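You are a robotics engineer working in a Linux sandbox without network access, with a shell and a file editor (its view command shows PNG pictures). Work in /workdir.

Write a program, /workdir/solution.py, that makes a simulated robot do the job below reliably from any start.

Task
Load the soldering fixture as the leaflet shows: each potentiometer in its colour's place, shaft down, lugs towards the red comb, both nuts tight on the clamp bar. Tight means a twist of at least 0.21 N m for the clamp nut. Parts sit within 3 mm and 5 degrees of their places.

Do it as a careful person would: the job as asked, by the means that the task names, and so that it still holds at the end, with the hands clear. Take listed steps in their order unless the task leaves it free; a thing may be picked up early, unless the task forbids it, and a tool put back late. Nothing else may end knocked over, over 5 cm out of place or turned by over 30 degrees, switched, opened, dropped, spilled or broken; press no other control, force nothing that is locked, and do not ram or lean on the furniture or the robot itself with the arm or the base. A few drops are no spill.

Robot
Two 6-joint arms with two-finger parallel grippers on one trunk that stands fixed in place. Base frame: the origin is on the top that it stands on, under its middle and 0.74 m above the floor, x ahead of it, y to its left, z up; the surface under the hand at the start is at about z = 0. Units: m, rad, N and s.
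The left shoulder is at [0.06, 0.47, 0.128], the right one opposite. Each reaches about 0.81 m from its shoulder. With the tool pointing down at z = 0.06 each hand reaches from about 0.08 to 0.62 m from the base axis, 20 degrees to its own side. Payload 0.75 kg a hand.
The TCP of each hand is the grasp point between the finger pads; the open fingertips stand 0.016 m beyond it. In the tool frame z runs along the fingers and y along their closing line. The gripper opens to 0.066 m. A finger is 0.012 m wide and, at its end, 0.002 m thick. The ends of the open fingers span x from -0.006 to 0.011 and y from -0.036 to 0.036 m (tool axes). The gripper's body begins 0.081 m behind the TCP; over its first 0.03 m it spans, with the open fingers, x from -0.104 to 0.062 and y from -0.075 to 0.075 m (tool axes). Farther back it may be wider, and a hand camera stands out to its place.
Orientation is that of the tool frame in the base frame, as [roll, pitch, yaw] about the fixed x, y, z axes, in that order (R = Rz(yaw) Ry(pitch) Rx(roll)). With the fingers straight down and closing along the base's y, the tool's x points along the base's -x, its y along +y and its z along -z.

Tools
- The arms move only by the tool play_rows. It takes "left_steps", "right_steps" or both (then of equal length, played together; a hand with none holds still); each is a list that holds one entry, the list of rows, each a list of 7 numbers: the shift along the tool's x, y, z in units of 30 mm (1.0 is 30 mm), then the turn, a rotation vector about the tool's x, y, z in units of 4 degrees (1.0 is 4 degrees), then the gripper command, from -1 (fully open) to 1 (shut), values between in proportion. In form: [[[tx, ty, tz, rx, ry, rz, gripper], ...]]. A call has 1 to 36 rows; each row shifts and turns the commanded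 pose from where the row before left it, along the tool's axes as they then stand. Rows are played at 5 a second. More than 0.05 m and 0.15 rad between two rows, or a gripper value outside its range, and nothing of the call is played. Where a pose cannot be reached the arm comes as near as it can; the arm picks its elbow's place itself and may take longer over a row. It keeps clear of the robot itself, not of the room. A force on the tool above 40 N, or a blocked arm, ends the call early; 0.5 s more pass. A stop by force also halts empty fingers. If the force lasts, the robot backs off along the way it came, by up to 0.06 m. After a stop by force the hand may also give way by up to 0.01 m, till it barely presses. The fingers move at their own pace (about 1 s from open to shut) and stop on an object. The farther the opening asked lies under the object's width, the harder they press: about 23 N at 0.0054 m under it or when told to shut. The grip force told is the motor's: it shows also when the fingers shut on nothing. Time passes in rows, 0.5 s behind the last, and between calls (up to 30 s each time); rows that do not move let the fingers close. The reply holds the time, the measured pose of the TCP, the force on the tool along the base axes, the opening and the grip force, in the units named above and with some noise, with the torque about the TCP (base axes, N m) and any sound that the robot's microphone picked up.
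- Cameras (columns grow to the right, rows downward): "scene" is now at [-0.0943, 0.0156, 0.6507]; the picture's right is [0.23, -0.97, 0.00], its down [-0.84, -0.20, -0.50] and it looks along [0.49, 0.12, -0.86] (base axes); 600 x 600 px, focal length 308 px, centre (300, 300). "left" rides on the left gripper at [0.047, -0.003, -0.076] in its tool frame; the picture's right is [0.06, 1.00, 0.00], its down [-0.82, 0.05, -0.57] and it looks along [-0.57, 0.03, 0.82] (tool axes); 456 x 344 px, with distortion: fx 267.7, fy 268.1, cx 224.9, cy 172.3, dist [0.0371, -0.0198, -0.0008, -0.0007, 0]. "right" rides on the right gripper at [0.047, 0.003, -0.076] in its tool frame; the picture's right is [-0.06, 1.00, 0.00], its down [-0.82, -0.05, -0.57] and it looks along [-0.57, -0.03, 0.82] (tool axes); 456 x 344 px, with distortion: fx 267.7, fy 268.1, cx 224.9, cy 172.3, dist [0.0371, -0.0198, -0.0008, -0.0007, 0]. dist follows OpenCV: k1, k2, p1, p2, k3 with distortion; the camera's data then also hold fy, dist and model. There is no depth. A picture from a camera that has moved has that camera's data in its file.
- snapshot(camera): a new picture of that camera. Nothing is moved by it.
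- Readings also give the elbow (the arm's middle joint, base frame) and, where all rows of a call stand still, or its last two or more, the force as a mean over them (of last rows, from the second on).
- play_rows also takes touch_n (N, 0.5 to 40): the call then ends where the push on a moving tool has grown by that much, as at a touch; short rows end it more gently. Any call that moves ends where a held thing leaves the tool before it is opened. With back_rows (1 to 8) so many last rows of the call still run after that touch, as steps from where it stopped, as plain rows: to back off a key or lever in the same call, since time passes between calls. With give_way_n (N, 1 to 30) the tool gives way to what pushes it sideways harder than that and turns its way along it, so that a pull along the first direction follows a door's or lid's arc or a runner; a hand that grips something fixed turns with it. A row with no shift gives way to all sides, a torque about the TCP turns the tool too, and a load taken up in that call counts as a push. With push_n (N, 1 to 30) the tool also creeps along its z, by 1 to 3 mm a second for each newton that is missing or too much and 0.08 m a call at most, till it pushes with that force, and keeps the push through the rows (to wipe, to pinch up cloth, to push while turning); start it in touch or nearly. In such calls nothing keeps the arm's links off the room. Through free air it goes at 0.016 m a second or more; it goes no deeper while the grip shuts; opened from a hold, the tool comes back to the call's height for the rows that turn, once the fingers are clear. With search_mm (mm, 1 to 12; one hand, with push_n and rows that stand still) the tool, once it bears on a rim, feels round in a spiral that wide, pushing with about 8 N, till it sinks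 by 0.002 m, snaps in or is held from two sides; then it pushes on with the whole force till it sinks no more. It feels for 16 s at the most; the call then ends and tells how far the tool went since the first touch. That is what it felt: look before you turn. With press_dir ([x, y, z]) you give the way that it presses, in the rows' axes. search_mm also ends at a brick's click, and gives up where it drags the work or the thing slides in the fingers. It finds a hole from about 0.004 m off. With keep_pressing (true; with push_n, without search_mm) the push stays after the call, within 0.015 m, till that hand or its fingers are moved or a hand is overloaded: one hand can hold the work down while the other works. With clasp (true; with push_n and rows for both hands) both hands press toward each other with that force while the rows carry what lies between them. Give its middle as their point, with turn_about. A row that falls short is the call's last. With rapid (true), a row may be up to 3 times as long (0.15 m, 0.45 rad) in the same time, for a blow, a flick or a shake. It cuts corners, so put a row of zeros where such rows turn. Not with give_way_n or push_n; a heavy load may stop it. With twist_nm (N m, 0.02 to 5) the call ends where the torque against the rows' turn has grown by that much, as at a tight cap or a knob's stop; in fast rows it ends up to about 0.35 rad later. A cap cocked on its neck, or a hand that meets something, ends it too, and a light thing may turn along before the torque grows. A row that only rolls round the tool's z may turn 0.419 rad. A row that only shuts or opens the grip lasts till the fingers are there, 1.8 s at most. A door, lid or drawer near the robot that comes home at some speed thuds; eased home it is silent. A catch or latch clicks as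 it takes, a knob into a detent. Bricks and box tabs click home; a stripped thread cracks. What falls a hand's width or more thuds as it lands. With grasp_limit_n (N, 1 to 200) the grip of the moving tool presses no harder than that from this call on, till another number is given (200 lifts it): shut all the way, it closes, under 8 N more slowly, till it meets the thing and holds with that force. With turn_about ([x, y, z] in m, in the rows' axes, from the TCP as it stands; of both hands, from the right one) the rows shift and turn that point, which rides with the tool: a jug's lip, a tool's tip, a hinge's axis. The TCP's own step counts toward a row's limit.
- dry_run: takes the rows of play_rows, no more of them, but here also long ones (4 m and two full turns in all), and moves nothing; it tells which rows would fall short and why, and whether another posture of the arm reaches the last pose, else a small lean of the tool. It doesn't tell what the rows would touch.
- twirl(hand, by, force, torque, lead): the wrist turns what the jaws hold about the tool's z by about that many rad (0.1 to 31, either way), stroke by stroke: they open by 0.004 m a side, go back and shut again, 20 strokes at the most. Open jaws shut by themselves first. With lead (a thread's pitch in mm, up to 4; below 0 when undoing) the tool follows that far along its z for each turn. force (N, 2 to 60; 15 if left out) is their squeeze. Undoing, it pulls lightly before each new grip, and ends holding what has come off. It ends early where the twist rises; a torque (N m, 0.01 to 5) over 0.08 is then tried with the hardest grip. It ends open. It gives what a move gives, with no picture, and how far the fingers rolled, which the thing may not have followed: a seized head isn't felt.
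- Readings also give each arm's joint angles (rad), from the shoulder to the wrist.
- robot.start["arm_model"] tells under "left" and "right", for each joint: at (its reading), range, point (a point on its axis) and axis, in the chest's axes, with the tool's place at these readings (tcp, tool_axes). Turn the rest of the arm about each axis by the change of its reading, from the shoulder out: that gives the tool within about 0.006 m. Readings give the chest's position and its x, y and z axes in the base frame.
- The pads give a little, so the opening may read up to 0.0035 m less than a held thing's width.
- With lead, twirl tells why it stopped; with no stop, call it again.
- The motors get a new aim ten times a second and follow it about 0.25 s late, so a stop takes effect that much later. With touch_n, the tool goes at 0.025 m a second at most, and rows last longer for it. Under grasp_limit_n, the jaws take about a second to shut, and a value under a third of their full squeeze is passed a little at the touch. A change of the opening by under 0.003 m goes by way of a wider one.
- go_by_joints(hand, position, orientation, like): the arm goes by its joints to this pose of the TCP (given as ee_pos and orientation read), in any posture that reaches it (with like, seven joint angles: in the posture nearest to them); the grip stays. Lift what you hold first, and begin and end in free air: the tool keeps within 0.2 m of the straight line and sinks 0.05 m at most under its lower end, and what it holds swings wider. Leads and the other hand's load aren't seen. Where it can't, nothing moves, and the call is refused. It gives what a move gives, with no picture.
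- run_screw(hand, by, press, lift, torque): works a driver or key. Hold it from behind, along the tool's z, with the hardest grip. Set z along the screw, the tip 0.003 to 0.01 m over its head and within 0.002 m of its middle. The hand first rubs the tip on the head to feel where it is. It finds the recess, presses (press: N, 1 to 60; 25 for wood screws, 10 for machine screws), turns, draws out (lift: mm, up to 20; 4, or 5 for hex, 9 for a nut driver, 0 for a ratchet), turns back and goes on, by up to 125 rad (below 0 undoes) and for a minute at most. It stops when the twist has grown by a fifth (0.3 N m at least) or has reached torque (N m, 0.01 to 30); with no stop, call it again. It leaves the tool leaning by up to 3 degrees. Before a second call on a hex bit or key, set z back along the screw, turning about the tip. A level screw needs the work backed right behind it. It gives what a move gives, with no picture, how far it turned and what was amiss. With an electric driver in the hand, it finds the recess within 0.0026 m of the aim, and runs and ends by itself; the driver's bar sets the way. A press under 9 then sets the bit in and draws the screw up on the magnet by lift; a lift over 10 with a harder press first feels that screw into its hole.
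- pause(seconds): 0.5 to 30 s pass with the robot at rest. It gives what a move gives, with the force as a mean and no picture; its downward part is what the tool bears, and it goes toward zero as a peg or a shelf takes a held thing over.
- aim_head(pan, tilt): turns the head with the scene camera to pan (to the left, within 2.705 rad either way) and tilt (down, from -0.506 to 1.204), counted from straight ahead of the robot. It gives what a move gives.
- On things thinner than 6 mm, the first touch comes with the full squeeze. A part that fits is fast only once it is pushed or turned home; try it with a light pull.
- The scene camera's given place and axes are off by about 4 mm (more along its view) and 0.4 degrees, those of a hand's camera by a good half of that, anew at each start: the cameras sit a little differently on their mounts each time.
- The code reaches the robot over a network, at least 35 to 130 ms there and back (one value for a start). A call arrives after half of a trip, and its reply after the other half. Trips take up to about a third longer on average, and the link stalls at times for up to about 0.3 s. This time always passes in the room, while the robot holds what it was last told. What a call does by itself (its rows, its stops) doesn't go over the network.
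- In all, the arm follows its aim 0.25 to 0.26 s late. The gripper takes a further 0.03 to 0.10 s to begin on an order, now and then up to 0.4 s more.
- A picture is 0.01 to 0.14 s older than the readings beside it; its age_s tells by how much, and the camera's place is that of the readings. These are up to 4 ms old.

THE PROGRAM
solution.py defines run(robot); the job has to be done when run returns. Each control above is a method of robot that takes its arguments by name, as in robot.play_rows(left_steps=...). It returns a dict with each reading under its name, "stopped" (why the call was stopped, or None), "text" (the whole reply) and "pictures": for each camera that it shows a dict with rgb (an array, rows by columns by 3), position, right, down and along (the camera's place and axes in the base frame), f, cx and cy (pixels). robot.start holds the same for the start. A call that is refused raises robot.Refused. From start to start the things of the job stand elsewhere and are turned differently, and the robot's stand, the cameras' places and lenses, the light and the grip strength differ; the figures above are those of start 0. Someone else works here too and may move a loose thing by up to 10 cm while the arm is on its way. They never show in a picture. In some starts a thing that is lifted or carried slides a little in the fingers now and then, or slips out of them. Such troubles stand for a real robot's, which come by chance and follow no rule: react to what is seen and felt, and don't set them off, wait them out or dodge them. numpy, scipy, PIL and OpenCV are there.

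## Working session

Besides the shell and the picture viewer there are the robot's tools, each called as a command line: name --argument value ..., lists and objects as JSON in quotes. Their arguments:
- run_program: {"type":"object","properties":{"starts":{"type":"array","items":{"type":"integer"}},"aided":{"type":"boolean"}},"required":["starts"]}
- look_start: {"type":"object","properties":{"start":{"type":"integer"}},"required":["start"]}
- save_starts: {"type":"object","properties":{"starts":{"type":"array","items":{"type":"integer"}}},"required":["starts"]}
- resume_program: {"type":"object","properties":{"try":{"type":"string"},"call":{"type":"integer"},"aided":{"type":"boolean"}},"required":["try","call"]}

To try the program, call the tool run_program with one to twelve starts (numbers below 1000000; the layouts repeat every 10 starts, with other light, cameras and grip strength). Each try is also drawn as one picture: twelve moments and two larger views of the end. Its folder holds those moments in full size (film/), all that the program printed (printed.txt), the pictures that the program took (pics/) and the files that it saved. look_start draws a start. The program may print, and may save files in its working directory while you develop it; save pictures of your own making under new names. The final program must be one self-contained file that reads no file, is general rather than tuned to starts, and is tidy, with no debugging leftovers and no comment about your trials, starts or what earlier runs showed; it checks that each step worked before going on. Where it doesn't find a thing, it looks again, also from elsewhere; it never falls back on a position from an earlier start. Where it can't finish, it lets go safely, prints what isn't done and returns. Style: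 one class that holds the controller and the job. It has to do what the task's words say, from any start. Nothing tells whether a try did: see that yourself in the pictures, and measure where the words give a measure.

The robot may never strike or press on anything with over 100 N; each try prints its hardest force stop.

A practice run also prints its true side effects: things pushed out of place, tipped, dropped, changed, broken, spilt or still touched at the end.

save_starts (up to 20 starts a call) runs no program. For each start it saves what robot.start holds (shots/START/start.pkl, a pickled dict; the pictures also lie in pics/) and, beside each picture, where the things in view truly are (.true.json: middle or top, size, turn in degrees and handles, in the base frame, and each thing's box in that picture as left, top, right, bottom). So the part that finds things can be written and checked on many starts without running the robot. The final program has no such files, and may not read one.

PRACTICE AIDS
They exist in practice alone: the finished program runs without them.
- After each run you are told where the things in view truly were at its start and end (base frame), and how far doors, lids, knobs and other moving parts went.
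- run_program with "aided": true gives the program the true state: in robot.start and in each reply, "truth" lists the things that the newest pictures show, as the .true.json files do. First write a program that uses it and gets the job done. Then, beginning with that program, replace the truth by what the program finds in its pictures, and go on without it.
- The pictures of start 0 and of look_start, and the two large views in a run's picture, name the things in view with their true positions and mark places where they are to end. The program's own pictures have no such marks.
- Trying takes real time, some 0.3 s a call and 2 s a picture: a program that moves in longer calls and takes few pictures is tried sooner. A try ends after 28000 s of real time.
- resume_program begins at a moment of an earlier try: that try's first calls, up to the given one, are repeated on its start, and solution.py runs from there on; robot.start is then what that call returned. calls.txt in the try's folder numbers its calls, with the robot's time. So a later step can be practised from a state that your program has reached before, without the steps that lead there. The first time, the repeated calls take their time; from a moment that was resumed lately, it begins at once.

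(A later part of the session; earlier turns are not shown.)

```bash
cd /workdir; wc -l src/*; ls; cat src/00_head.py
```

```text
   116 src/00_head.py
   193 src/10_shapes.py
   445 src/20_class.py
   235 src/25_find.py
   142 src/30_motion.py
   113 src/35_plan.py
   108 src/40_look.py
   379 src/50_handle.py
   194 src/60_job.py
  1925 total
a10.py
a6.py
a7.py
a8.py
a9.py
an1.py
build.py
built.py
cpl.py
d1.py
d2.py
d3.py
dbg.py
dev.py
drop.py
e1.py
e2.py
e3.py
e4.py
e5.py
e_map.py
ed.py
fing.py
fing2.py
full.py
geo1.py
kin.py
m1.py
m10.py
m2.py
m3.py
m4.py
m5.py
m6.py
m7.py
m8.py
m9.py
mont.py
ortho0.py
pics
replay.py
rp1.py
rp2.py
rp3.py
rp4.py
rp5.py
rp6.py
runs
sfm.py
sfm2.py
sfm3.py
shots
slips.py
sn.py
snap.py
solution.py
src
src_022
src_024
start0
t1.py
t10.py
t11.py
t12.py
t13.py
t14.py
t15.py
t16.py
t17.py
t18.py
t19.py
t2.py
t20.py
t21.py
t22.py
t23.py
t24.py
t25.py
t3.py
t4.py
t5.py
t6.py
t7.py
t8.py
t9.py
tile.py
tmp
tmp.jpg
"""Load the soldering fixture: nest bar, comb, eight potentiometers, clamp bar and two nuts.

The arms' readings are too coarse for these fits, so one Kalman state holds the arms' calibration,
the cameras' mounts and the pose of every part, and each picture refines it by matching the parts'
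outlines. The joints are driven against their friction to the angles that this state asks for.
"""
from collections import Counter
from functools import lru_cache
from itertools import islice, product
from types import SimpleNamespace

import cv2
import numpy as np
from scipy.sparse.csgraph import dijkstra
from scipy.spatial import ConvexHull
from scipy.spatial.transform import Rotation

MM = 0.001
DEG = np.pi / 180
SIDE = {"left": 1, "right": -1}
UPPER_ARM, ELBOW_OFFSET, FOREARM, WRIST_TO_TCP = 0.3, 0.05955, 0.3, 0.1997
FULL_OPENING = 0.066
GAMMA = 1.6  # an edge lies true in about linear light, where the cameras blur it
LIFTING_REACH, LOWERING_REACH = 0.51, 0.56  # from the shoulder, with the heavy nest bar

# Fixture frame, in mm: origin on the table midway between the studs, x along the bars, -y to the comb.
PLATE_TOP, STUD_X, STUD_TOP = 12, 142, 67
PIN_X, PIN_Y, PIN_TOP = 124, -65.4, 24
NEST_TOP, SHAFT, POT_TOP, CLAMP_TOP = 22, 20, 32, 14
BODY = np.array([0, 0, 26 * MM])  # the middle of a potentiometer's body, from the end of its shaft
PLACES_X = (np.arange(8) - 3.5) * 31
PLACE_COLOURS = ("green", "green", "blue", "green", "blue", "blue", "green", "blue")
BENCH_X, BENCH_Y = (-460, 450), (-400, 290)
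COLOURS = ("green", "blue")
BARS = ("nest", "comb", "clamp")
ENDS = (-1, 1)
WIDTH = {"nest": 28, "comb": 14, "clamp": 14, "nut": 29.4, "green": 16, "blue": 16}
KNURL, PITCH = 0.6 * MM, 1 * MM


def frame(position=(0, 0, 0), turn=(0, 0, 0)):
    pose = np.eye(4)
    pose[:3, :3] = cv2.Rodrigues(np.asarray(turn, float))[0]
    pose[:3, 3] = position
    return pose


def shift(x=0.0, y=0.0, z=0.0):
    return frame((x, y, z))


def spin(x=0.0, y=0.0, z=0.0):
    return frame(turn=(x, y, z))


def inverse(pose):
    back = np.eye(4)
    back[:3, :3] = pose[:3, :3].T
    back[:3, 3] = -pose[:3, 3] @ pose[:3, :3]
    return back


def apply(pose, points):
    return np.asarray(points) @ pose[:3, :3].T + pose[:3, 3]


def turn_of(pose):
    return Rotation.from_matrix(pose[:3, :3]).as_rotvec()


def yaw_of(pose):
    return np.arctan2(pose[1, 0] - pose[0, 1], pose[0, 0] + pose[1, 1])


def lean_of(pose):
    """How far a tool pose is from pointing straight down."""
    return np.arccos(np.clip(-pose[2, 2], -1, 1))


def twist_of(pose):
    return np.r_[pose[:3, 3], turn_of(pose)]


def in_units(spread):
    """Three lengths in mm and three angles in degrees, in m and rad."""
    return np.multiply(spread, [MM] * 3 + [DEG] * 3)


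def ramp(rows):
    """Shares of a move, row by row, with a gentle start and end."""
    count = np.arange(int(np.ceil(rows)) + (2 if rows > 1 else 0) or 1)
    steps = np.minimum(np.minimum(count, count[::-1]) + 1, 3)
    return np.cumsum(steps) / steps.sum()


def wrap(angle):
    return (angle + np.pi) % (2 * np.pi) - np.pi


def unit(vectors):
    return vectors / np.maximum(np.linalg.norm(vectors, axis=-1, keepdims=True), 1e-12)


def adjoint(pose):
    """Maps a small shift and turn in the pose's own axes to a twist about the outer origin."""
    matrix = np.zeros((6, 6))
    matrix[:3, :3] = matrix[3:, 3:] = pose[:3, :3]
    matrix[:3, 3:] = np.cross(pose[:3, 3], pose[:3, :3].T).T
    return matrix


def tool_down(position, heading, lean=0.0):
    """Tool pose with the camera looking towards `heading` and the fingers leaning that way."""
    return frame(position, (0, 0, heading)) @ spin(y=np.pi - lean)
```

```bash
cd /workdir; cat src/50_handle.py
```

```text
    # ------------------------------------------------------------------ choosing how to move a part

    @staticmethod
    def other(hand):
        return "right" if hand == "left" else "left"

    def wide(self, name):
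        """The opening with which the fingers pass a part's sides."""
        return (WIDTH[self.things[name].kind] + 11) * MM

    def holds(self, hand, name, pose, among, room, rise=0.028, farthest=LIFTING_REACH):
        """The cost of each grasp with which a hand can come down on a part at this pose."""
        found, least = {}, np.array([5, 1, 2] if self.setbacks < 2 else [0, -2, 1]) * MM
        if name == "nest" and self.radius(hand, pose) > farthest:
            return found
        for index in among:
            grasp = grasps(self.things[name].kind)[index]
            tool = pose @ grasp.pose
            if lean_of(tool) > 56 * DEG or abs(tool[2, 1]) > 0.6:
                continue
            q, above = self.reach(hand, tool), self.reach(hand, shift(z=rise) @ tool)
            if q is None or above is None:
                continue
            gaps = self.gaps(hand, q, room, self.wide(name))
            if np.all(gaps > least):
                gaps = np.minimum(gaps, self.gaps(hand, above, room, self.wide(name)))
                tight = np.maximum(1 - gaps / (0.018, 0.005, 0.003), 0) @ (4, 5, 2)
                stretched = max(0.9 - above[2], 0) * 5
                if np.all(gaps > least):
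                    found[index] = (lean_of(tool) / 0.4) ** 2 + tight + stretched + 0.1 * abs(q[5]) + grasp.cost + self.whim()
        return found

    def spots(self, name, hand, skip=()):
        """Free poses on the table that this hand and the left one reach, the better ones first."""
        kind, cell, corner = self.things[name].kind, 4 * MM, np.array([-0.3, -0.6])
        free = np.ones((320, 300), np.uint8)
        fixed = [(self.pose("plate"), each) for each in (self.WALLS_BULK, self.CLUTTER_BULK)]
        for pose, body in self.bodies([*SIDE, name, *skip]) + fixed:
            for low, high in body.boxes[body.boxes[:, 0, 2] < 0.05]:
                cv2.fillConvexPoly(free, cv2.convexHull(np.int32((apply(pose, box(*zip(low, high)))[:, :2] - corner) / cell)), 0)
        room = cv2.distanceTransform(free, cv2.DIST_L2, 5) * cell
        places = np.array([(x, y, 0) for x, y in product(np.arange(0.05, 0.55, 0.012), np.arange(-0.25, 0.5, 0.012))])
        places = places[self.on_bench(places, 40)]
        radii = np.array([np.linalg.norm((places - self.arms[each].shoulder)[:, :2], axis=1) for each in ("left", hand)])
        strain = np.maximum(np.abs(radii - 0.42) - 0.11, 0).sum(axis=0) / 0.03
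        if kind not in BARS and hand == "left":
            strain += np.maximum(0.2 - places[:, 1], 0) / 0.06
        if kind == "nest":
            spare = np.minimum(LIFTING_REACH - radii[0], LOWERING_REACH - radii[1])
            strain = np.where(spare > 0, np.maximum(0.05 - spare, 0) / 0.015, np.inf)
        turns, options = [np.eye(4)], []
        if kind in COLOURS:
            toppling = [spin(x=-115 * DEG)] * int(self.pose(name)[2, 2] < -0.5)
            turns = [turn @ shift(*-BODY) for turn in pot_rests()[:-1] + toppling]
        rests = [shift(z=-self.lowest(kind, turn)) @ turn for turn in turns]
        for rest, yaw in product(rests, np.arange(0, 360, 10 if kind in BARS else 45) * DEG):
            outline = apply(spin(z=yaw) @ rest, self.shapes[kind].cloud[::5])
            column, row = np.int32((places[:, None] + outline)[..., :2] / cell - corner / cell).T
            gap = room[row, column].min(axis=0)
            cost = np.where(gap > 0.012, strain + np.maximum((0.03 if kind in BARS else 0.06) - gap, 0) / 0.01, np.inf)
            cost += self.random.random(len(cost))
            options += [(cost[k], shift(*places[k]) @ spin(z=yaw) @ rest) for k in np.argsort(cost)[:3] if cost[k] < np.inf]
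        return [pose for _, pose in sorted(options, key=lambda option: option[0])]

    def plan(self, name, step, skip=()):
        """The next move of a part, or None: hand, grasp, and its seat or a spot on the table from which it gets on."""
        kind = self.things[name].kind
        ways = grasps(kind)
        rooms = {hand: self.room(hand, [name, *SIDE, *skip]) for hand in SIDE}
        takes = {hand: self.holds(hand, name, self.pose(name), range(len(ways)), rooms[hand]) for hand in SIDE}
        steep = [k for k, way in enumerate(ways) if lean_of(way.pose) < step.lean * DEG + 0.01 and not way.cornerwise]
        seats = [(2 * cost + self.awkwardness(step, seat @ ways[k].pose), k, seat) for seat in step.seats
                 for k, cost in self.holds("left", name, self.pose(step.base) @ seat, steep, rooms["left"], step.rise + 0.012).items()]
        direct = [(cost + takes["left"][k], k, seat) for cost, k, seat in seats if k in takes["left"]]
        if direct:
            _, k, seat = min(direct, key=lambda option: option[0])
            return SimpleNamespace(hand="left", grasp=ways[k], seat=seat, spot=None)
        stages = [{k: cost for cost, k, _ in sorted(seats, key=lambda option: -option[0])}]
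        if kind in COLOURS:
            best = min((lean_of(ways[k].pose) for k in (*takes["left"], *takes["right"])), default=0)
            stages += [{k: 0 for k, way in enumerate(ways) if lean_of(way.pose) < best - gain * DEG} for gain in (55, 15)]
        return next(filter(None, (self.stopover(name, takes, wanted, rooms, skip) for wanted in stages if seats)), None)

    def blocker(self, name, step):
        """A loose part that leaves no way for this one."""
        ends = np.array([self.pose(name), self.pose(step.base) @ step.seats[0]])[:, :3, 3]
        skip = sorted(set(self.loose(*WIDTH)) - {name}, key=lambda each: np.linalg.norm(ends - self.pose(each)[:3, 3], axis=1).min())
        for count in range(1, len(skip) + 1):
            if self.plan(name, step, skip[:count]):
                return skip[count - 1]
        raise RuntimeError(f"no hand can bring {step.label} to its place")

    def stopover(self, name, takes, wanted, rooms, skip=()):
        """The best move of a part to a spot on the table, or None."""
        options = [option for hand in SIDE if takes[hand]
                   for option in islice(self.stopovers(name, hand, takes[hand], wanted, rooms, skip), 10)]
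        if not options:
            return None
        _, hand, k, spot = min(options, key=lambda option: option[0])
        return SimpleNamespace(hand=hand, grasp=grasps(self.things[name].kind)[k], seat=None, spot=spot)

    def stopovers(self, name, hand, takes, wanted, rooms, skip):
        """Spots where a hand can leave a part so that the left one gets a wanted grasp: cost, hand, grasp, spot."""
        ways = grasps(self.things[name].kind)
        for rank, spot in enumerate(self.spots(name, hand, skip)):
            onward = [k for k in wanted if lean_of(spot @ ways[k].pose) < 56 * DEG]
            if onward and (puts := self.holds(hand, name, spot, takes, rooms[hand], farthest=LOWERING_REACH)):
                if again := self.holds("left", name, spot, onward, rooms["left"]):
                    k = min(puts, key=lambda k: puts[k] + takes[k])
                    yield puts[k] + takes[k] + min(again[j] + wanted[j] for j in again) + 0.03 * rank, hand, k, spot

    @staticmethod
    def awkwardness(step, tool):
        """The camera best looks to the left: the other hand watches a bar's right end, and a nut gets a whole stroke."""
        return 4 * (1 - tool[0, 0]) if step.kind == "nut" else 2.0 * (step.kind in BARS and tool[0, 0] < 0)

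    # ------------------------------------------------------------------ taking and leaving a part

    def confirm(self, hand, name):
        """Checks from just above that a part still lies where it was, and refines that."""
        kind = self.things[name].kind
        self.loosen(name, in_units([0.4, 0.4, 0.2, 0.2, 0.2, 0.3]))
        views = [self.view(camera) for camera in ([hand, "scene"] if kind in BARS else [hand])]
        if self.look(views, name).get(name, 0) < 0.62:
            self.things[name].examined = False
            raise RuntimeError(f"the {kind} part has been moved")

    def shut_on(self, hand, kind, cornerwise=False):
        self.grip(hand, 0)
        if not -4.5 < self.arms[hand].opening / MM - WIDTH[kind] < (7 if cornerwise else 1.5):
            raise RuntimeError(f"the fingers did not shut on the {kind} part")

    def pick(self, hand, name, grasp):
        """Takes a part and lifts it a little."""
        kind, hover = self.things[name].kind, shift(z=0.028)
        self.park(self.other(hand))
        self.travel(hand, hover @ self.pose(name) @ grasp.pose, self.wide(name))
        self.confirm(hand, name)
        key, pose = inverse(grasp.pose) @ grasp.pinch, self.pose(name)
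        if np.linalg.norm((pose @ grasp.pinch - self.tool(hand) @ key)[:2, 3]) > 2.5 * MM:
            self.line(hand, shift(z=0.024) @ pose @ grasp.pose)
        self.line(hand, shift(z=1 * MM) @ pose @ grasp.pose)
        if (self.tool(hand) @ key - pose @ grasp.pinch)[2, 3] > 5 * MM:
            raise RuntimeError(f"the fingers met something above the {kind} part")
        self.settle(hand, key, pose @ grasp.pinch, [0.5, 0.35, 0.5, 0.7, 0.7, 0.7])
        self.shut_on(hand, kind, grasp.cornerwise)
        pinch = inverse(self.tool(hand)) @ pose @ grasp.pinch
        squared = frame(pinch[:3, 3] * (1, 0, 1), (0, turn_of(pinch)[1], 0))
        self.put(name, kind, squared @ inverse(grasp.pinch), [0] * 6, hand)
        self.things[name].pinch = grasp.pinch
        self.loosen(name, in_units([0.7, 0.25, 0.5, 0.3, 0.8, 0.3]), grasp.pinch)
        self.line(hand, hover @ self.tool(hand))

    def carrying(self, name, pose):
        """The tool pose at which a held part has this pose."""
        return pose @ inverse(self.local_pose(name))

    def check_load(self, name, cameras, swing=0.5):
        """Measures a held part, which may have slid or swung (degrees) in the fingers, and the things about it."""
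        thing, views = self.things[name], [self.view(camera) for camera in cameras]
        self.loosen(name, in_units([2 if thing.kind in BARS else 0.25, 0.05, 0.25, 0.05, swing, 0.05]), thing.pinch)
        match = self.look(views, name).get(name, 0)
        if match < 0.75:
            before = self.state.copy(), self.covariance.copy()
            self.loosen(name, in_units([5, 0.3, 4, 0.5, 6, 0.5]), thing.pinch)
            if (wider := self.fit(views, [name], [name]).get(name, 0)) < match + 0.08:
                self.state, self.covariance = before
            if max(match, wider) < self.MATCH:
                raise RuntimeError(f"the {thing.kind} part has shifted in the fingers")

    def release(self, name, pose, spread):
        """Lets go of a part that rests at this pose and lifts the hand off it."""
        hand, kind = self.things[name].hand, self.things[name].kind
        self.grip(hand, self.wide(name))
        self.put(name, kind, pose, spread)
        self.things[name].examined = True
        self.line(hand, shift(z=0.028) @ self.tool(hand))

    def lower(self, name, pose):
        """Sets a held part down on what bears it at this pose. Returns how far above that it stays."""
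        hand = self.things[name].hand
        for beyond in (1.2, 3, 5):
            self.line(hand, self.carrying(name, shift(z=-beyond * MM) @ pose), 0.005, touching=True)
            height = (self.pose(name) - pose)[2, 3]
            if height < 0.6 * MM or self.arms[hand].push > self.TOUCH:
                break
        return height

    def put_down(self, name, spot):
        """Sets a held part on the table."""
        hand, kind = self.things[name].hand, self.things[name].kind
        self.travel(hand, self.carrying(name, shift(z=0.03) @ spot))
        self.check_load(name, [hand, "scene"] if kind in BARS else [hand])
        self.line(hand, self.carrying(name, shift(z=5 * MM) @ spot))
        self.settle(hand, self.local_pose(name), shift(z=4 * MM) @ spot, [3, 3, 2, 0.7, 0.7, 0.7])
        if self.lower(name, spot) > 4 * MM:
            raise RuntimeError(f"the {kind} part met something on its way down")
        self.release(name, shift(*(self.pose(name) - spot)[:2, 3]) @ spot, [1.5, 1.5, 0.2, 0.2, 0.2, 1])
        self.things[name].examined = False

    def move_aside(self, name):
        """Takes a loose part that is in the way to a free spot."""
        kind = self.things[name].kind
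        if kind in COLOURS and not self.things[name].examined:
            self.examine(name)
        rooms = {hand: self.room(hand, [name, *SIDE]) for hand in SIDE}
        among = range(len(grasps(kind)))
        takes = {hand: self.holds(hand, name, self.pose(name), among, rooms[hand]) for hand in SIDE}
        if not (move := self.stopover(name, takes, dict.fromkeys(among, 0), rooms)):
            raise RuntimeError(f"no hand can take the {kind} part out of the way")
        self.pick(move.hand, name, move.grasp)
        self.put_down(name, move.spot)

    def set_aside(self, name):
        """Gets rid of a held part whose pose in the fingers is in doubt: feels it down onto a free spot."""
        hand = self.things[name].hand
        self.lift(hand, max((0.1 if name in BARS else 0.078) - self.pose(name)[2, 3], 5 * MM))
        room, opening = self.room(hand), self.wide(name)
        tools = [self.carrying(name, spot) for spot in self.spots(name, hand)]
        for tool in sorted(tools, key=lambda tool: lean_of(tool) > 45 * DEG):
            joints = [self.reach(hand, shift(z=height) @ tool) for height in (0, 0.04)]
            if all(q is not None and np.all(self.gaps(hand, q, room, opening) > (0.01, 0.005, 0.001)) for q in joints):
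                break
        else:
            raise RuntimeError("there is no free spot to set a part down")
        self.travel(hand, shift(z=0.04) @ tool)
        for height in np.arange(0.02, -0.002, -0.004):
            if self.arms[hand].push < self.TOUCH:
                self.line(hand, shift(z=height) @ tool, 0.005, touching=True)
        self.grip(hand, opening)
        self.forget(name)

    # ------------------------------------------------------------------ fitting a part

    def insert(self, name, step, seat):
        """Brings a held part over its pins or hole and dips it till it goes in."""
        cameras, tolerance = ["left"], [0.3, 0.3, 1.2, 0.7, 0.7, 0.7]

        def at(height, aside=(0, 0)):
            return shift(*aside, step.rise + height * MM) @ self.pose(step.base) @ seat

        self.travel("left", self.carrying(name, at(14)))
        if step.kind in BARS:
            cameras, tolerance = ["left", "right", "scene"], [0.3, 0.3, 1.2, 0.6, 0.25, 0.12]
            end = apply(at(0), (STUD_X * MM * seat[0, 0], 0, 0))
            self.face("right", end, 0.17, range(30, 151, 15), (30, 20, 40, 50), [name, "plate", "nest", "comb"])
        self.check_load(name, cameras)
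        for attempt in range(9):
            aside = (attempt > 2) * 0.8 * MM * np.array([np.cos(2.4 * attempt), np.sin(2.4 * attempt)])
            self.line("left", self.carrying(name, at(5, aside)), 0.005)
            self.check_load(name, cameras)
            self.settle("left", self.local_pose(name), at(2.5, aside), tolerance)
            dip = 4 if step.kind == "nut" else 6 if step.kind in BARS else 5
            self.line("left", self.carrying(name, at(-dip, aside)), 0.003, touching=True)
            if self.went_in(name, at(0), cameras):
                return
            self.line("left", self.carrying(name, at(10)), 0.005, touching=True)
        raise RuntimeError(f"{step.label} did not go in")

    def went_in(self, name, entry, cameras):
        """Whether a dipped part has entered: a nut its thread, a potentiometer its hole, a bar both its pins."""
        miss = (self.pose(name) - entry)[:3, 3] / MM
        if self.things[name].kind == "nut":
            return np.hypot(*miss[:2]) < 1.6 and self.catch_thread()
        if name in BARS and miss[2] < -2.6:
            self.check_load(name, cameras, swing=1.5)
            return apply(inverse(entry) @ self.pose(name), np.outer(ENDS, (STUD_X, 0, 0)) * MM)[:, 2].max() < -2.2 * MM
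        return miss[2] < -2.6

    def sits(self, step):
        """Whether a step's part is where it belongs, as far as is known."""
        error = twist_of(inverse(self.pose(step.base) @ step.seat) @ self.pose(step.part))
        return np.all(np.abs(error) < in_units([2, 2, 2.2, 4, 4, 4.3]))

    def seat(self, name, step, seat):
        """Lowers a part that has gone in to its seat, lets go and checks how it sits."""
        if self.lower(name, self.pose(step.base) @ seat) > 6 * MM:
            raise RuntimeError(f"{step.label} does not go down to its seat")
        spread = [0.5, 0.5, 1, 1.5, 1.5, 2] if step.kind in COLOURS else [0.4, 0.4, 0.3, 0.5, 0.1, 0.2]
        self.release(name, self.pose(step.base) @ seat, spread)
        step.part, step.seat = name, seat
        if self.look([self.view("left")], name).get(name, 0) < self.MATCH or not self.sits(step):
            step.part = None
            raise RuntimeError(f"{step.label} does not sit right")
        self.things[name].seated = True

    # ------------------------------------------------------------------ the nuts

    def catch_thread(self):
        """Gives a nut that is pressed on its stud a first stroke, and tries it with a light pull."""
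        before = self.arms["left"].aim[5]
        self.roll("left", self.STROKE / 2)
        pressed = self.tool("left")
        self.line("left", shift(z=4.5 * MM) @ pressed, 0.003, touching=True)
        caught = (self.tool("left") - pressed)[2, 3] < 2 * MM
        if not caught:
            self.lift("left", 4 * MM)
            self.roll("left", before)
        return caught

    def note_nut(self, name, step, height):
        """Notes a nut as standing on its stud, this far above the clamp bar."""
        step.part, step.seat = name, step.seats[0]
        self.put(name, "nut", self.pose(step.base) @ step.seat @ shift(z=height), [0.4, 0.4, 1, 0.3, 0.3, 0.05])
        self.things[name].seated = True

    def start_nut(self, name, step):
        """Notes a nut as having had its first stroke."""
        step.turned = self.STROKE
        self.note_nut(name, step, step.rise - 0.002)

    def drop_nut(self, step):
        """Notes that a nut is not on its stud after all."""
        self.forget(step.part)
        step.part = None
        for each in self.todo:
            each.done &= each is not step and each.kind != "twist"

    def nut_height(self, step):
        return (inverse(self.pose(step.base) @ step.seat) @ self.pose(step.part))[2, 3]

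    def round_nut(self, step, above=0.0, heading=None):
        """The tool pose with the fingers round a nut on its stud, by default rolled as they are."""
        x, y = -self.tool("left")[:2, 0]
        centre = apply(self.pose(step.base) @ step.seat, (0, 0, self.nut_height(step) + 0.0198 + above))
        return tool_down(centre, np.arctan2(y, x) if heading is None else heading)

    def visit_nut(self, step):
        """Brings the open fingers down round a nut on its stud, if the camera sees it there."""
        self.park("right")
        self.travel("left", self.round_nut(step, 0.028, -90 * DEG), self.wide(step.part))
        self.note_nut(step.part, step, self.nut_height(step))
        if self.look([self.view("left")], step.part).get(step.part, 0) < self.MATCH:
            self.drop_nut(step)
            raise RuntimeError(f"{step.label} is not on its stud")
        self.line("left", self.round_nut(step))
        self.settle("left", np.eye(4), self.round_nut(step), [0.5, 0.5, 1, 0.7, 0.7, 10])

    def grip_nut(self, step):
        """Rolls the open fingers back for a stroke and shuts them on the nut."""
        self.roll("left", -self.STROKE / 2)
        self.settle("left", np.eye(4), self.round_nut(step), [0.7, 0.7, 1.5, 1, 1, 10])
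        self.shut_on("left", "nut")

    def run_down(self, step):
        """Spins a nut down, stroke by stroke, till it is a turn or two above the clamp bar."""
        while step.turned < 2 * np.pi * (step.rise - 0.0026) / PITCH:
            self.grip_nut(step)
            step.turned += self.STROKE
            self.roll("left", self.STROKE / 2)
            self.grip("left", self.wide(step.part))
            self.note_nut(step.part, step, self.nut_height(step) - PITCH * self.STROKE / (2 * np.pi))
        self.lift("left", 0.028)

    def feel_stroke(self):
        """Turns a gripped nut in small steps. True once the wrist feels it tight, or the fingers give way to it."""
        arm = self.arms["left"]
        narrowest = arm.opening
        for angle in np.arange(arm.aim[5] + 0.22, self.STROKE / 2, 0.22):
            self.roll("left", angle)
            narrowest = min(narrowest, arm.opening)
            if arm.twist > (self.TORQUE if arm.opening > narrowest + 0.2 * MM else 1.45 * self.TORQUE):
                return True
            if narrowest < (WIDTH["nut"] - 3.6) * MM:
                break
        return False

    def tighten(self, step):
        """Turns a nut that has been run down till it is tight on the clamp bar."""
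        self.visit_nut(step)
        self.note_nut(step.part, step, 0)
        for _ in range(7):
            self.grip_nut(step)
            tight = self.feel_stroke()
            self.grip("left", self.wide(step.part))
            if tight:
                return self.lift("left", 0.028)
        raise RuntimeError(f"{step.label} does not get tight")
```

```bash
cd /workdir; cat src/60_job.py; cat dev.py full.py drop.py build.py
```

```text
    # ------------------------------------------------------------------ the job

    @staticmethod
    def steps():
        """The leaflet's steps: the part, what it sits on and how, the height at which it enters, the tool's most lean."""
        def step(label, kind, base, place, rise, yaws=(0,), lean=30):
            seats = [frame(np.multiply(place, MM), (0, 0, yaw * DEG)) for yaw in yaws]
            return SimpleNamespace(label=label, kind=kind, base=base, seats=seats, rise=rise * MM, lean=lean,
                                   part=None, seat=None, turned=0, done=False)
        clamp_seat, stud = NEST_TOP + POT_TOP - SHAFT, STUD_TOP - PLATE_TOP
        nut_seat = clamp_seat + CLAMP_TOP
        listed = [step("the nest bar", "nest", "plate", (0, 0, PLATE_TOP), stud),
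                  step("the comb", "comb", "plate", (0, PIN_Y, PLATE_TOP), PIN_TOP - PLATE_TOP, (0, 180))]
        listed += [step(f"the {colour} potentiometer for place {k + 1}", colour, "nest", (x, 0, NEST_TOP - SHAFT), SHAFT, lean=50)
                   for colour in COLOURS for k, x in enumerate(PLACES_X) if PLACE_COLOURS[k] == colour]
        listed.append(step("the clamp bar", "clamp", "nest", (0, 0, clamp_seat), stud - clamp_seat, (0, 180)))
        left, right = (step(f"the {side} nut", "nut", "nest", (-s * STUD_X, 0, nut_seat), stud - nut_seat, range(0, 360, 90), 0)
                       for side, s in SIDE.items())
        return listed + [left, right] + [SimpleNamespace(label=f"tightening {nut.label}", kind="twist", nut=nut, done=False)
                                         for nut in (right, left, right)]

    def open_step(self):
        return next((step for step in self.todo if not step.done), None)

    def find_fixture(self):
        """Finds the fixture and all about it, if need be with the arms out of the way and the head turned."""
        start = self.note(self.robot.start)
        for hand in SIDE:
            self.fit_fingers(self.make_view(hand, start["pictures"][hand]))
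        view = self.make_view("scene", start["pictures"]["scene"])
        gazes = [(0.25, 0.85), (-0.15, 1.05), (0.65, 1.05), (0.25, 1.05)]
        while not self.find_block(view, "plate"):
            if not gazes:
                raise RuntimeError("the fixture's plate is not in sight")
            self.park_both()
            pan, tilt = gazes.pop()
            self.note(self.robot.aim_head(pan=pan, tilt=tilt))
            view = self.view("scene")
        self.put("plate", "plate", self.pose("plate"), [0] * 6)
        self.find_leaflet(view)
        self.find_block(view, "rack")
        self.park_both()
        self.survey()

    def loose(self, *kinds):
        return [name for name in self.named(*kinds) if not self.things[name].seated]

    def tries(self, name):
        """How often a part has been gone for where it lies."""
        return sum(np.linalg.norm(place - self.pose(name)[:2, 3]) < 0.03 for place in self.tried)

    def choose(self, kind):
        """The loose part of a kind to take next: one that lies on the fixture, else one little tried and near."""
        if not self.loose(kind):
            self.seek(kind)
        name = min(self.loose(kind), key=lambda name: (self.tries(name) - 2 * self.on_fixture(name),
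                                                       np.linalg.norm((self.pose(name) - self.tool("left"))[:2, 3])))
        self.tried.append(self.pose(name)[:2, 3])
        return name

    def fetch(self, step):
        """Takes up a part for a step, by way of the table if it must be turned over or handed across."""
        name = self.choose(step.kind)
        for _ in range(8):
            if step.kind in COLOURS and not self.things[name].examined:
                self.examine(name)
            if move := self.plan(name, step):
                self.pick(move.hand, name, move.grasp)
                if move.spot is None:
                    return name, move.seat
                self.put_down(name, move.spot)
            elif self.things[other := self.blocker(name, step)].kind in COLOURS and not self.things[other].examined:
                self.examine(other)
            elif self.things[other].kind == step.kind and not self.tries(other):
                name = other
            else:
                self.move_aside(other)
        raise RuntimeError(f"{step.label} does not come to hand")

    def load(self, step):
        """Does one step, or what is left of it."""
        if step.part:
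            self.visit_nut(step)
        else:
            name, seat = self.fetch(step)
            self.insert(name, step, seat)
            if step.kind == "nut":
                self.start_nut(name, step)
                self.grip("left", self.wide(name))
            else:
                self.seat(name, step, seat)
        if step.kind == "nut":
            self.run_down(step)
        step.done = True

    def inspect(self, *kinds):
        """Looks along the fixture from close by; returns the steps of these kinds whose parts do not sit right."""
        steps = [step for step in self.todo if step.kind in kinds]
        for step in steps:
            spread = [0.3, 0.3, 0.6, 1, 1, 1] if step.kind in COLOURS else [0.2, 0.2, 0.5, 0.2, 0.15, 0.05]
            self.loosen(step.part, in_units(spread))
        self.park("right")
        best = Counter()
        for x in (-95, 0, 95):
            self.face("left", apply(self.pose("plate"), (x * MM, 0, 0.04)), 0.16, (0, -30, 30, -60), skip=list(self.things))
            best |= self.look([self.view("left")])
        return [step for step in steps if best[step.part] < self.MATCH or not self.sits(step)]

    def on_fixture(self, name):
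        x, y, _ = apply(inverse(self.pose("plate")) @ self.pose(name), self.shapes[self.things[name].kind].cloud).T / MM
        return np.any((np.abs(x) < 158) & (-76 < y) & (y < 22))

    def clear_fixture(self, step):
        """Takes loose parts that have come to lie on the fixture, and that this step has no use for, to the table."""
        for name in self.loose(*set(WIDTH) - {step.kind}):
            if name in self.things and self.on_fixture(name):
                self.move_aside(name)

    def free_hand(self, hand):
        """After a trouble: opens an empty hand, sets down what a hand still holds, and lifts it clear."""
        arm, name = self.arms[hand], self.load_of(hand)
        if name and arm.opening < 5 * MM:
            self.forget(name)
        elif name:
            self.set_aside(name)
        if arm.grip > 0.99:
            self.grip(hand, max(arm.opening + 0.008, 0.025))
        if (low := 0.11 - self.tool(hand)[2, 3]) > 0:
            self.lift(hand, low)

    def recover(self):
        """Frees both hands and looks over the bench anew."""
        self.note(self.robot.pause(seconds=1))
        for hand in SIDE:
            self.free_hand(hand)
        self.park_both()
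        self.survey()

    def advance(self):
        """Does the next thing that is open."""
        step = self.open_step()
        if self.uncalibrated:
            self.calibrate(self.uncalibrated[0])
            self.uncalibrated.pop(0)
        elif step.kind == "twist":
            self.tighten(step.nut)
            step.done = True
        elif step.kind == "clamp" and (wrong := self.inspect(*COLOURS)):
            for step in wrong:
                self.things[step.part].seated = self.things[step.part].examined = step.done = False
                step.part = None
            raise RuntimeError(f"{step.label} does not sit right")
        else:
            self.clear_fixture(step)
            self.load(step)

    def work(self):
        """The whole job. A trouble is met by freeing the hands, looking again and going on from what is found."""
        troubles, upset = Counter(), False
        self.find_fixture()
        while self.open_step() and self.setbacks < 10:
            try:
                if upset:
                    self.recover()
                upset = False
                self.advance()
            except (RuntimeError, self.robot.Refused) as trouble:
                print("trouble:", trouble)
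                troubles[sum(step.done for step in self.todo)] += 1
                upset = True
            self.setbacks = troubles[sum(step.done for step in self.todo)]
        if not self.open_step():
            for step in self.inspect("clamp", "nut"):
                step.done = False

    def finish(self):
        """Leaves the hands empty and clear, and tells what is not done."""
        for action, hand in product((self.free_hand, self.park), ("right", "left")):
            try:
                action(hand)
            except (RuntimeError, self.robot.Refused) as trouble:
                print("trouble:", trouble)
        undone = dict.fromkeys(step.label for step in self.todo if not step.done)
        print("Not done: " + ", ".join(undone) if undone else "The fixture is loaded and both nuts are tight.")


def run(robot):
    loader = FixtureLoader(robot)
    try:
        loader.work()
    except (RuntimeError, robot.Refused) as trouble:
        print("trouble:", trouble)
    loader.finish()

# ---------------------------------------------------------------- development only
import pickle, time, os, traceback, functools
np.set_printoptions(precision=2, suppress=True, linewidth=200)
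class Recorder:
    def __init__(self, robot, start=None, calls=0):
        self._r = robot; self.log = []; self.start = start or robot.start; self.Refused = robot.Refused; self.calls = calls; self.t = 0; self.last = robot.start
    def __getattr__(self, name):
        f = getattr(self._r, name)
        def call(**k):
            self.calls += 1
            try: r = f(**k)
            except self.Refused as e:
                self.log.append((name, k, {'refused': str(e)})); print('REFUSED', name, e); raise
            self.t = r.get('t', self.t)
            if 't' in r: self.last = r
            if r.get('stopped') or name == 'twirl' or 'sound' in r.get('text', '') or 'heard' in r.get('text', ''):
                print('   !!', name, [l for l in r['text'].splitlines() if not l.startswith(('left_', 'right_', 'chest', 'head', 'left joints', 'right joints'))])
            self.log.append((name, k, r)); return r
        return call
    def save(self):
        pickle.dump((self.start, self.log), open('log.pkl', 'wb'))
def overlay(L, view, sc=2):
    im = cv2.resize((255*(view.rgb.clip(0,255)/255)**0.7).astype(np.uint8)[...,::-1], None, fx=sc, fy=sc, interpolation=cv2.INTER_CUBIC)
    for e in L.edges:
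        if e.view is view:
            for i, p in enumerate(e.pixel):
                ok = e.trust[i] > 0.2 and abs(e.miss[i]) < e.rough[i]
                cv2.circle(im, tuple(np.int32(((p+.5)*sc-.5)*16).tolist()), 12, (0,255,0) if ok else (0,0,255), -1, cv2.LINE_AA, 4)
    return im
def mm(T): 
    t = twist_of(T); return ' '.join(f'{v:.2f}' for v in np.r_[t[:3]*1e3, t[3:]/DEG])
class Dev(FixtureLoader):
    fits = 0
    def say(self, *a): print(f'[{self.robot.calls} {self.robot.t:.0f}s]', *a, flush=True)
    def view(self, camera):
        v = super().view(camera); v.call = self.robot.calls; return v
    def fit(self, views, names, *s):
        before = {h: self.tool(h) for h in SIDE}; loc = {n: self.local_pose(n) for n in names if self.things[n].hand}
        m = super().fit(views, names, *s); self.fits += 1
        cams = [v.camera for v in views]
        self.say('  fit', self.fits, cams, {k: round(float(x), 2) for k, x in m.items()},
                 *[f'd{h[0]} {mm(inverse(before[h]) @ self.tool(h))}' for h in SIDE if h in cams],
                 *[f'| in hand {mm(inverse(p) @ self.local_pose(n))}' for n, p in loc.items() if 'finger' not in n])
        for v in views: cv2.imwrite(f'f{self.fits:03d}_{v.camera}.jpg', overlay(self, v), [cv2.IMWRITE_JPEG_QUALITY, 88])
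        return m
    def glide(self, hand, path, touching=False):
        super().glide(hand, path, touching)
        self.say('  glide', hand[0], len(path), 'touch' if touching else '', 'dq', (self.arms[hand].q - path[-1])*1e3, 'miss mm', ((self.tool(hand) - self.tool(hand, path[-1]))[:3, 3])*1e3, 'F', self.robot.last[hand + '_wrist_force'])
    def settle(self, hand, key, goal, tolerance):
        super().settle(hand, key, goal, tolerance); self.say(' settled', mm(inverse(goal) @ self.tool(hand) @ key))
    def line(self, hand, pose, pace=0.012, touching=False):
        super().line(hand, pose, pace, touching); n = self.load_of(hand)
        if touching and n: self.say(' touched', n, mm(inverse(pose @ self.local_pose(n)) @ self.pose(n)), 'z', round(self.pose(n)[2, 3]*1e3, 1), 'push', self.arms[hand].push)
    def release(self, name, pose, spread):
        self.say('release', name, mm(inverse(pose) @ self.pose(name))); super().release(name, pose, spread)
    def grip(self, hand, opening):
        super().grip(hand, opening); self.say('  grip', hand, opening, self.arms[hand].opening, self.robot.last[hand + '_grip_force'])
    def plan(self, name, step, skip=()):
        t = time.time(); m = super().plan(name, step, skip)
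        if m is None or skip: self.say('plan', name, skip, bool(m), round(time.time() - t, 1)); return m
        self.say('plan', name, mm(self.pose(name)), m.hand, 'grasp', mm(m.grasp.pose), 'seat' if m.spot is None else 'spot ' + mm(m.spot), round(time.time() - t, 1)); return m
    def route(self, hand, goal, opening, margin):
        t = time.time(); r = super().route(hand, goal, opening, margin)
        self.say('  route', hand, margin, r and len(r), self.tool(hand, goal)[:3, 3]*1e3, goal, round(time.time() - t, 1)); return r
    def checkpoint(self, tag):
        d = {k: v for k, v in self.__dict__.items() if k not in ('robot', 'shapes', 'surface', 'edges')}
        pickle.dump((self.robot.start, self.robot.calls, d), open(f'cp_{self.robot.calls}.pkl', 'wb')); self.say('CHECKPOINT', tag, self.robot.calls)
    def advance(self):
        self.checkpoint('advance %d' % sum(s.done for s in self.todo)); self.robot.save(); super().advance()
    def recover(self):
        self.checkpoint('recover'); self.robot.save(); super().recover()
    def find_fixture(self):
        if 'plate' not in self.things: super().find_fixture()
    def blocker(self, name, step):
        r = super().blocker(name, step); self.say('BLOCKER', name, r); return r
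    def catch_thread(self):
        r = super().catch_thread(); self.say('CATCH', r); return r
    def feel_stroke(self):
        n = len(self.robot.log); r = super().feel_stroke()
        self.say('STROKE', r, ' '.join('%.2f/%.1f' % (x['left_wrist_torque'][2], x['left_opening']*1e3) for _, _, x in self.robot.log[n:])); return r
    def sits(self, step):
        r = super().sits(step); self.say('SITS', step.part, r, mm(inverse(self.pose(step.base) @ step.seat) @ self.pose(step.part))); return r
    def survey(self):
        super().survey(); self.say('SURVEY', {n: (self.pose(n)[:3, 3]*1e3).round().tolist() for n, t in self.things.items() if not t.seated})
    def identify(self, views, name):
        r = super().identify(views, name); self.say('identify', name, r, mm(self.pose(name))); return r
def revive(robot, path):
    start, calls, d = pickle.load(open(path, 'rb')); R = Recorder(robot, start, calls); L = Dev(R); L.__dict__.update(d); return L
def run(robot):
    L = revive(robot, RESUME) if RESUME else Dev(Recorder(robot))
    try: experiment(L)
    except Exception: print(traceback.format_exc())
    L.robot.save()
RESUME=None
def experiment(L):
    print('wall',time.strftime('%X'))
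    try: L.work()
    except (RuntimeError, L.robot.Refused) as e: print('trouble:',e)
    L.finish();print('wall',time.strftime('%X'))
RESUME=None
def true_pots(L):
    return [t for t in L.robot.last_truth if 'potent' in t['name']] if hasattr(L.robot,'last_truth') else []
def report(L,name):
    T=[t for n,k,r in L.robot.log[-1:] for t in r.get('truth',[]) if 'potent' in t['name']]
    P=L.pose(name);c=apply(P,(0,-.006,.016))
    if T:
        t=min(T,key=lambda t:np.linalg.norm(c-t['centre']))
        L.say('TRUTH',name,'est tilt %.1f'%(np.arccos(P[2,2])/DEG),'up',P[2,:3],'yaw %.0f'%(np.arctan2(P[1,0],P[0,0])/DEG),'d',(c-t['centre'])*1e3,'true',t.get('tilt'),t.get('yaw'),t.get('foot_top_z'))
_ident=Dev.identify
def ident(self,views,name):
    r=_ident(self,views,name)
    if r: report(self,name)
    return r
Dev.identify=ident
def toss(L,name,rng):
    if not L.things[name].examined: L.examine(name)
    kind=L.things[name].kind;room=L.room('left',[name,*SIDE])
    takes=L.holds('left',name,L.pose(name),range(len(grasps(kind))),room)
    if not takes: return
    k=min(takes,key=lambda k:takes[k]+3*rng.random());L.pick('left',name,grasps(kind)[k])
    for spot in L.spots(name,'left')[:60]:
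        for _ in range(10):
            T=tool_down((*spot[:2,3],rng.uniform(.045,.07)),rng.uniform(0,6.28),rng.uniform(-.7,.7))
            q=L.reach('left',T)
            if q is not None and np.all(L.gaps('left',q,L.room('left'),.03,name)>(.02,.02,.012)):
                L.travel('left',T);L.grip('left',.03);L.forget(name);L.lift('left',.04);return
    raise RuntimeError('no spot')
def experiment(L):
    print('wall',time.strftime('%X'));rng=np.random.default_rng(int(abs(L.robot.start['left_ee_pos'][0])*1e4))
    L.find_fixture()
    while L.uncalibrated: L.advance()
    for k in range(8):
        try:
            names=[n for n in L.loose(*COLOURS) if not L.on_fixture(n)]
            toss(L,names[0],rng)
        except RuntimeError as e: print('trouble(toss):',e);L.recover()
        if k%4==3: L.recover()
    try: L.work()
    except (RuntimeError, L.robot.Refused) as e: print('trouble:',e)
    L.finish();print('wall',time.strftime('%X'))
import sys,glob
s=''.join(open(f).read() for f in sorted(glob.glob('/workdir/src/[0-9]*.py')))
for f in sys.argv[1:]: s+='\n'+open(f).read()
compile(s,'s','exec');open('/workdir/solution.py','w').write(s)
```

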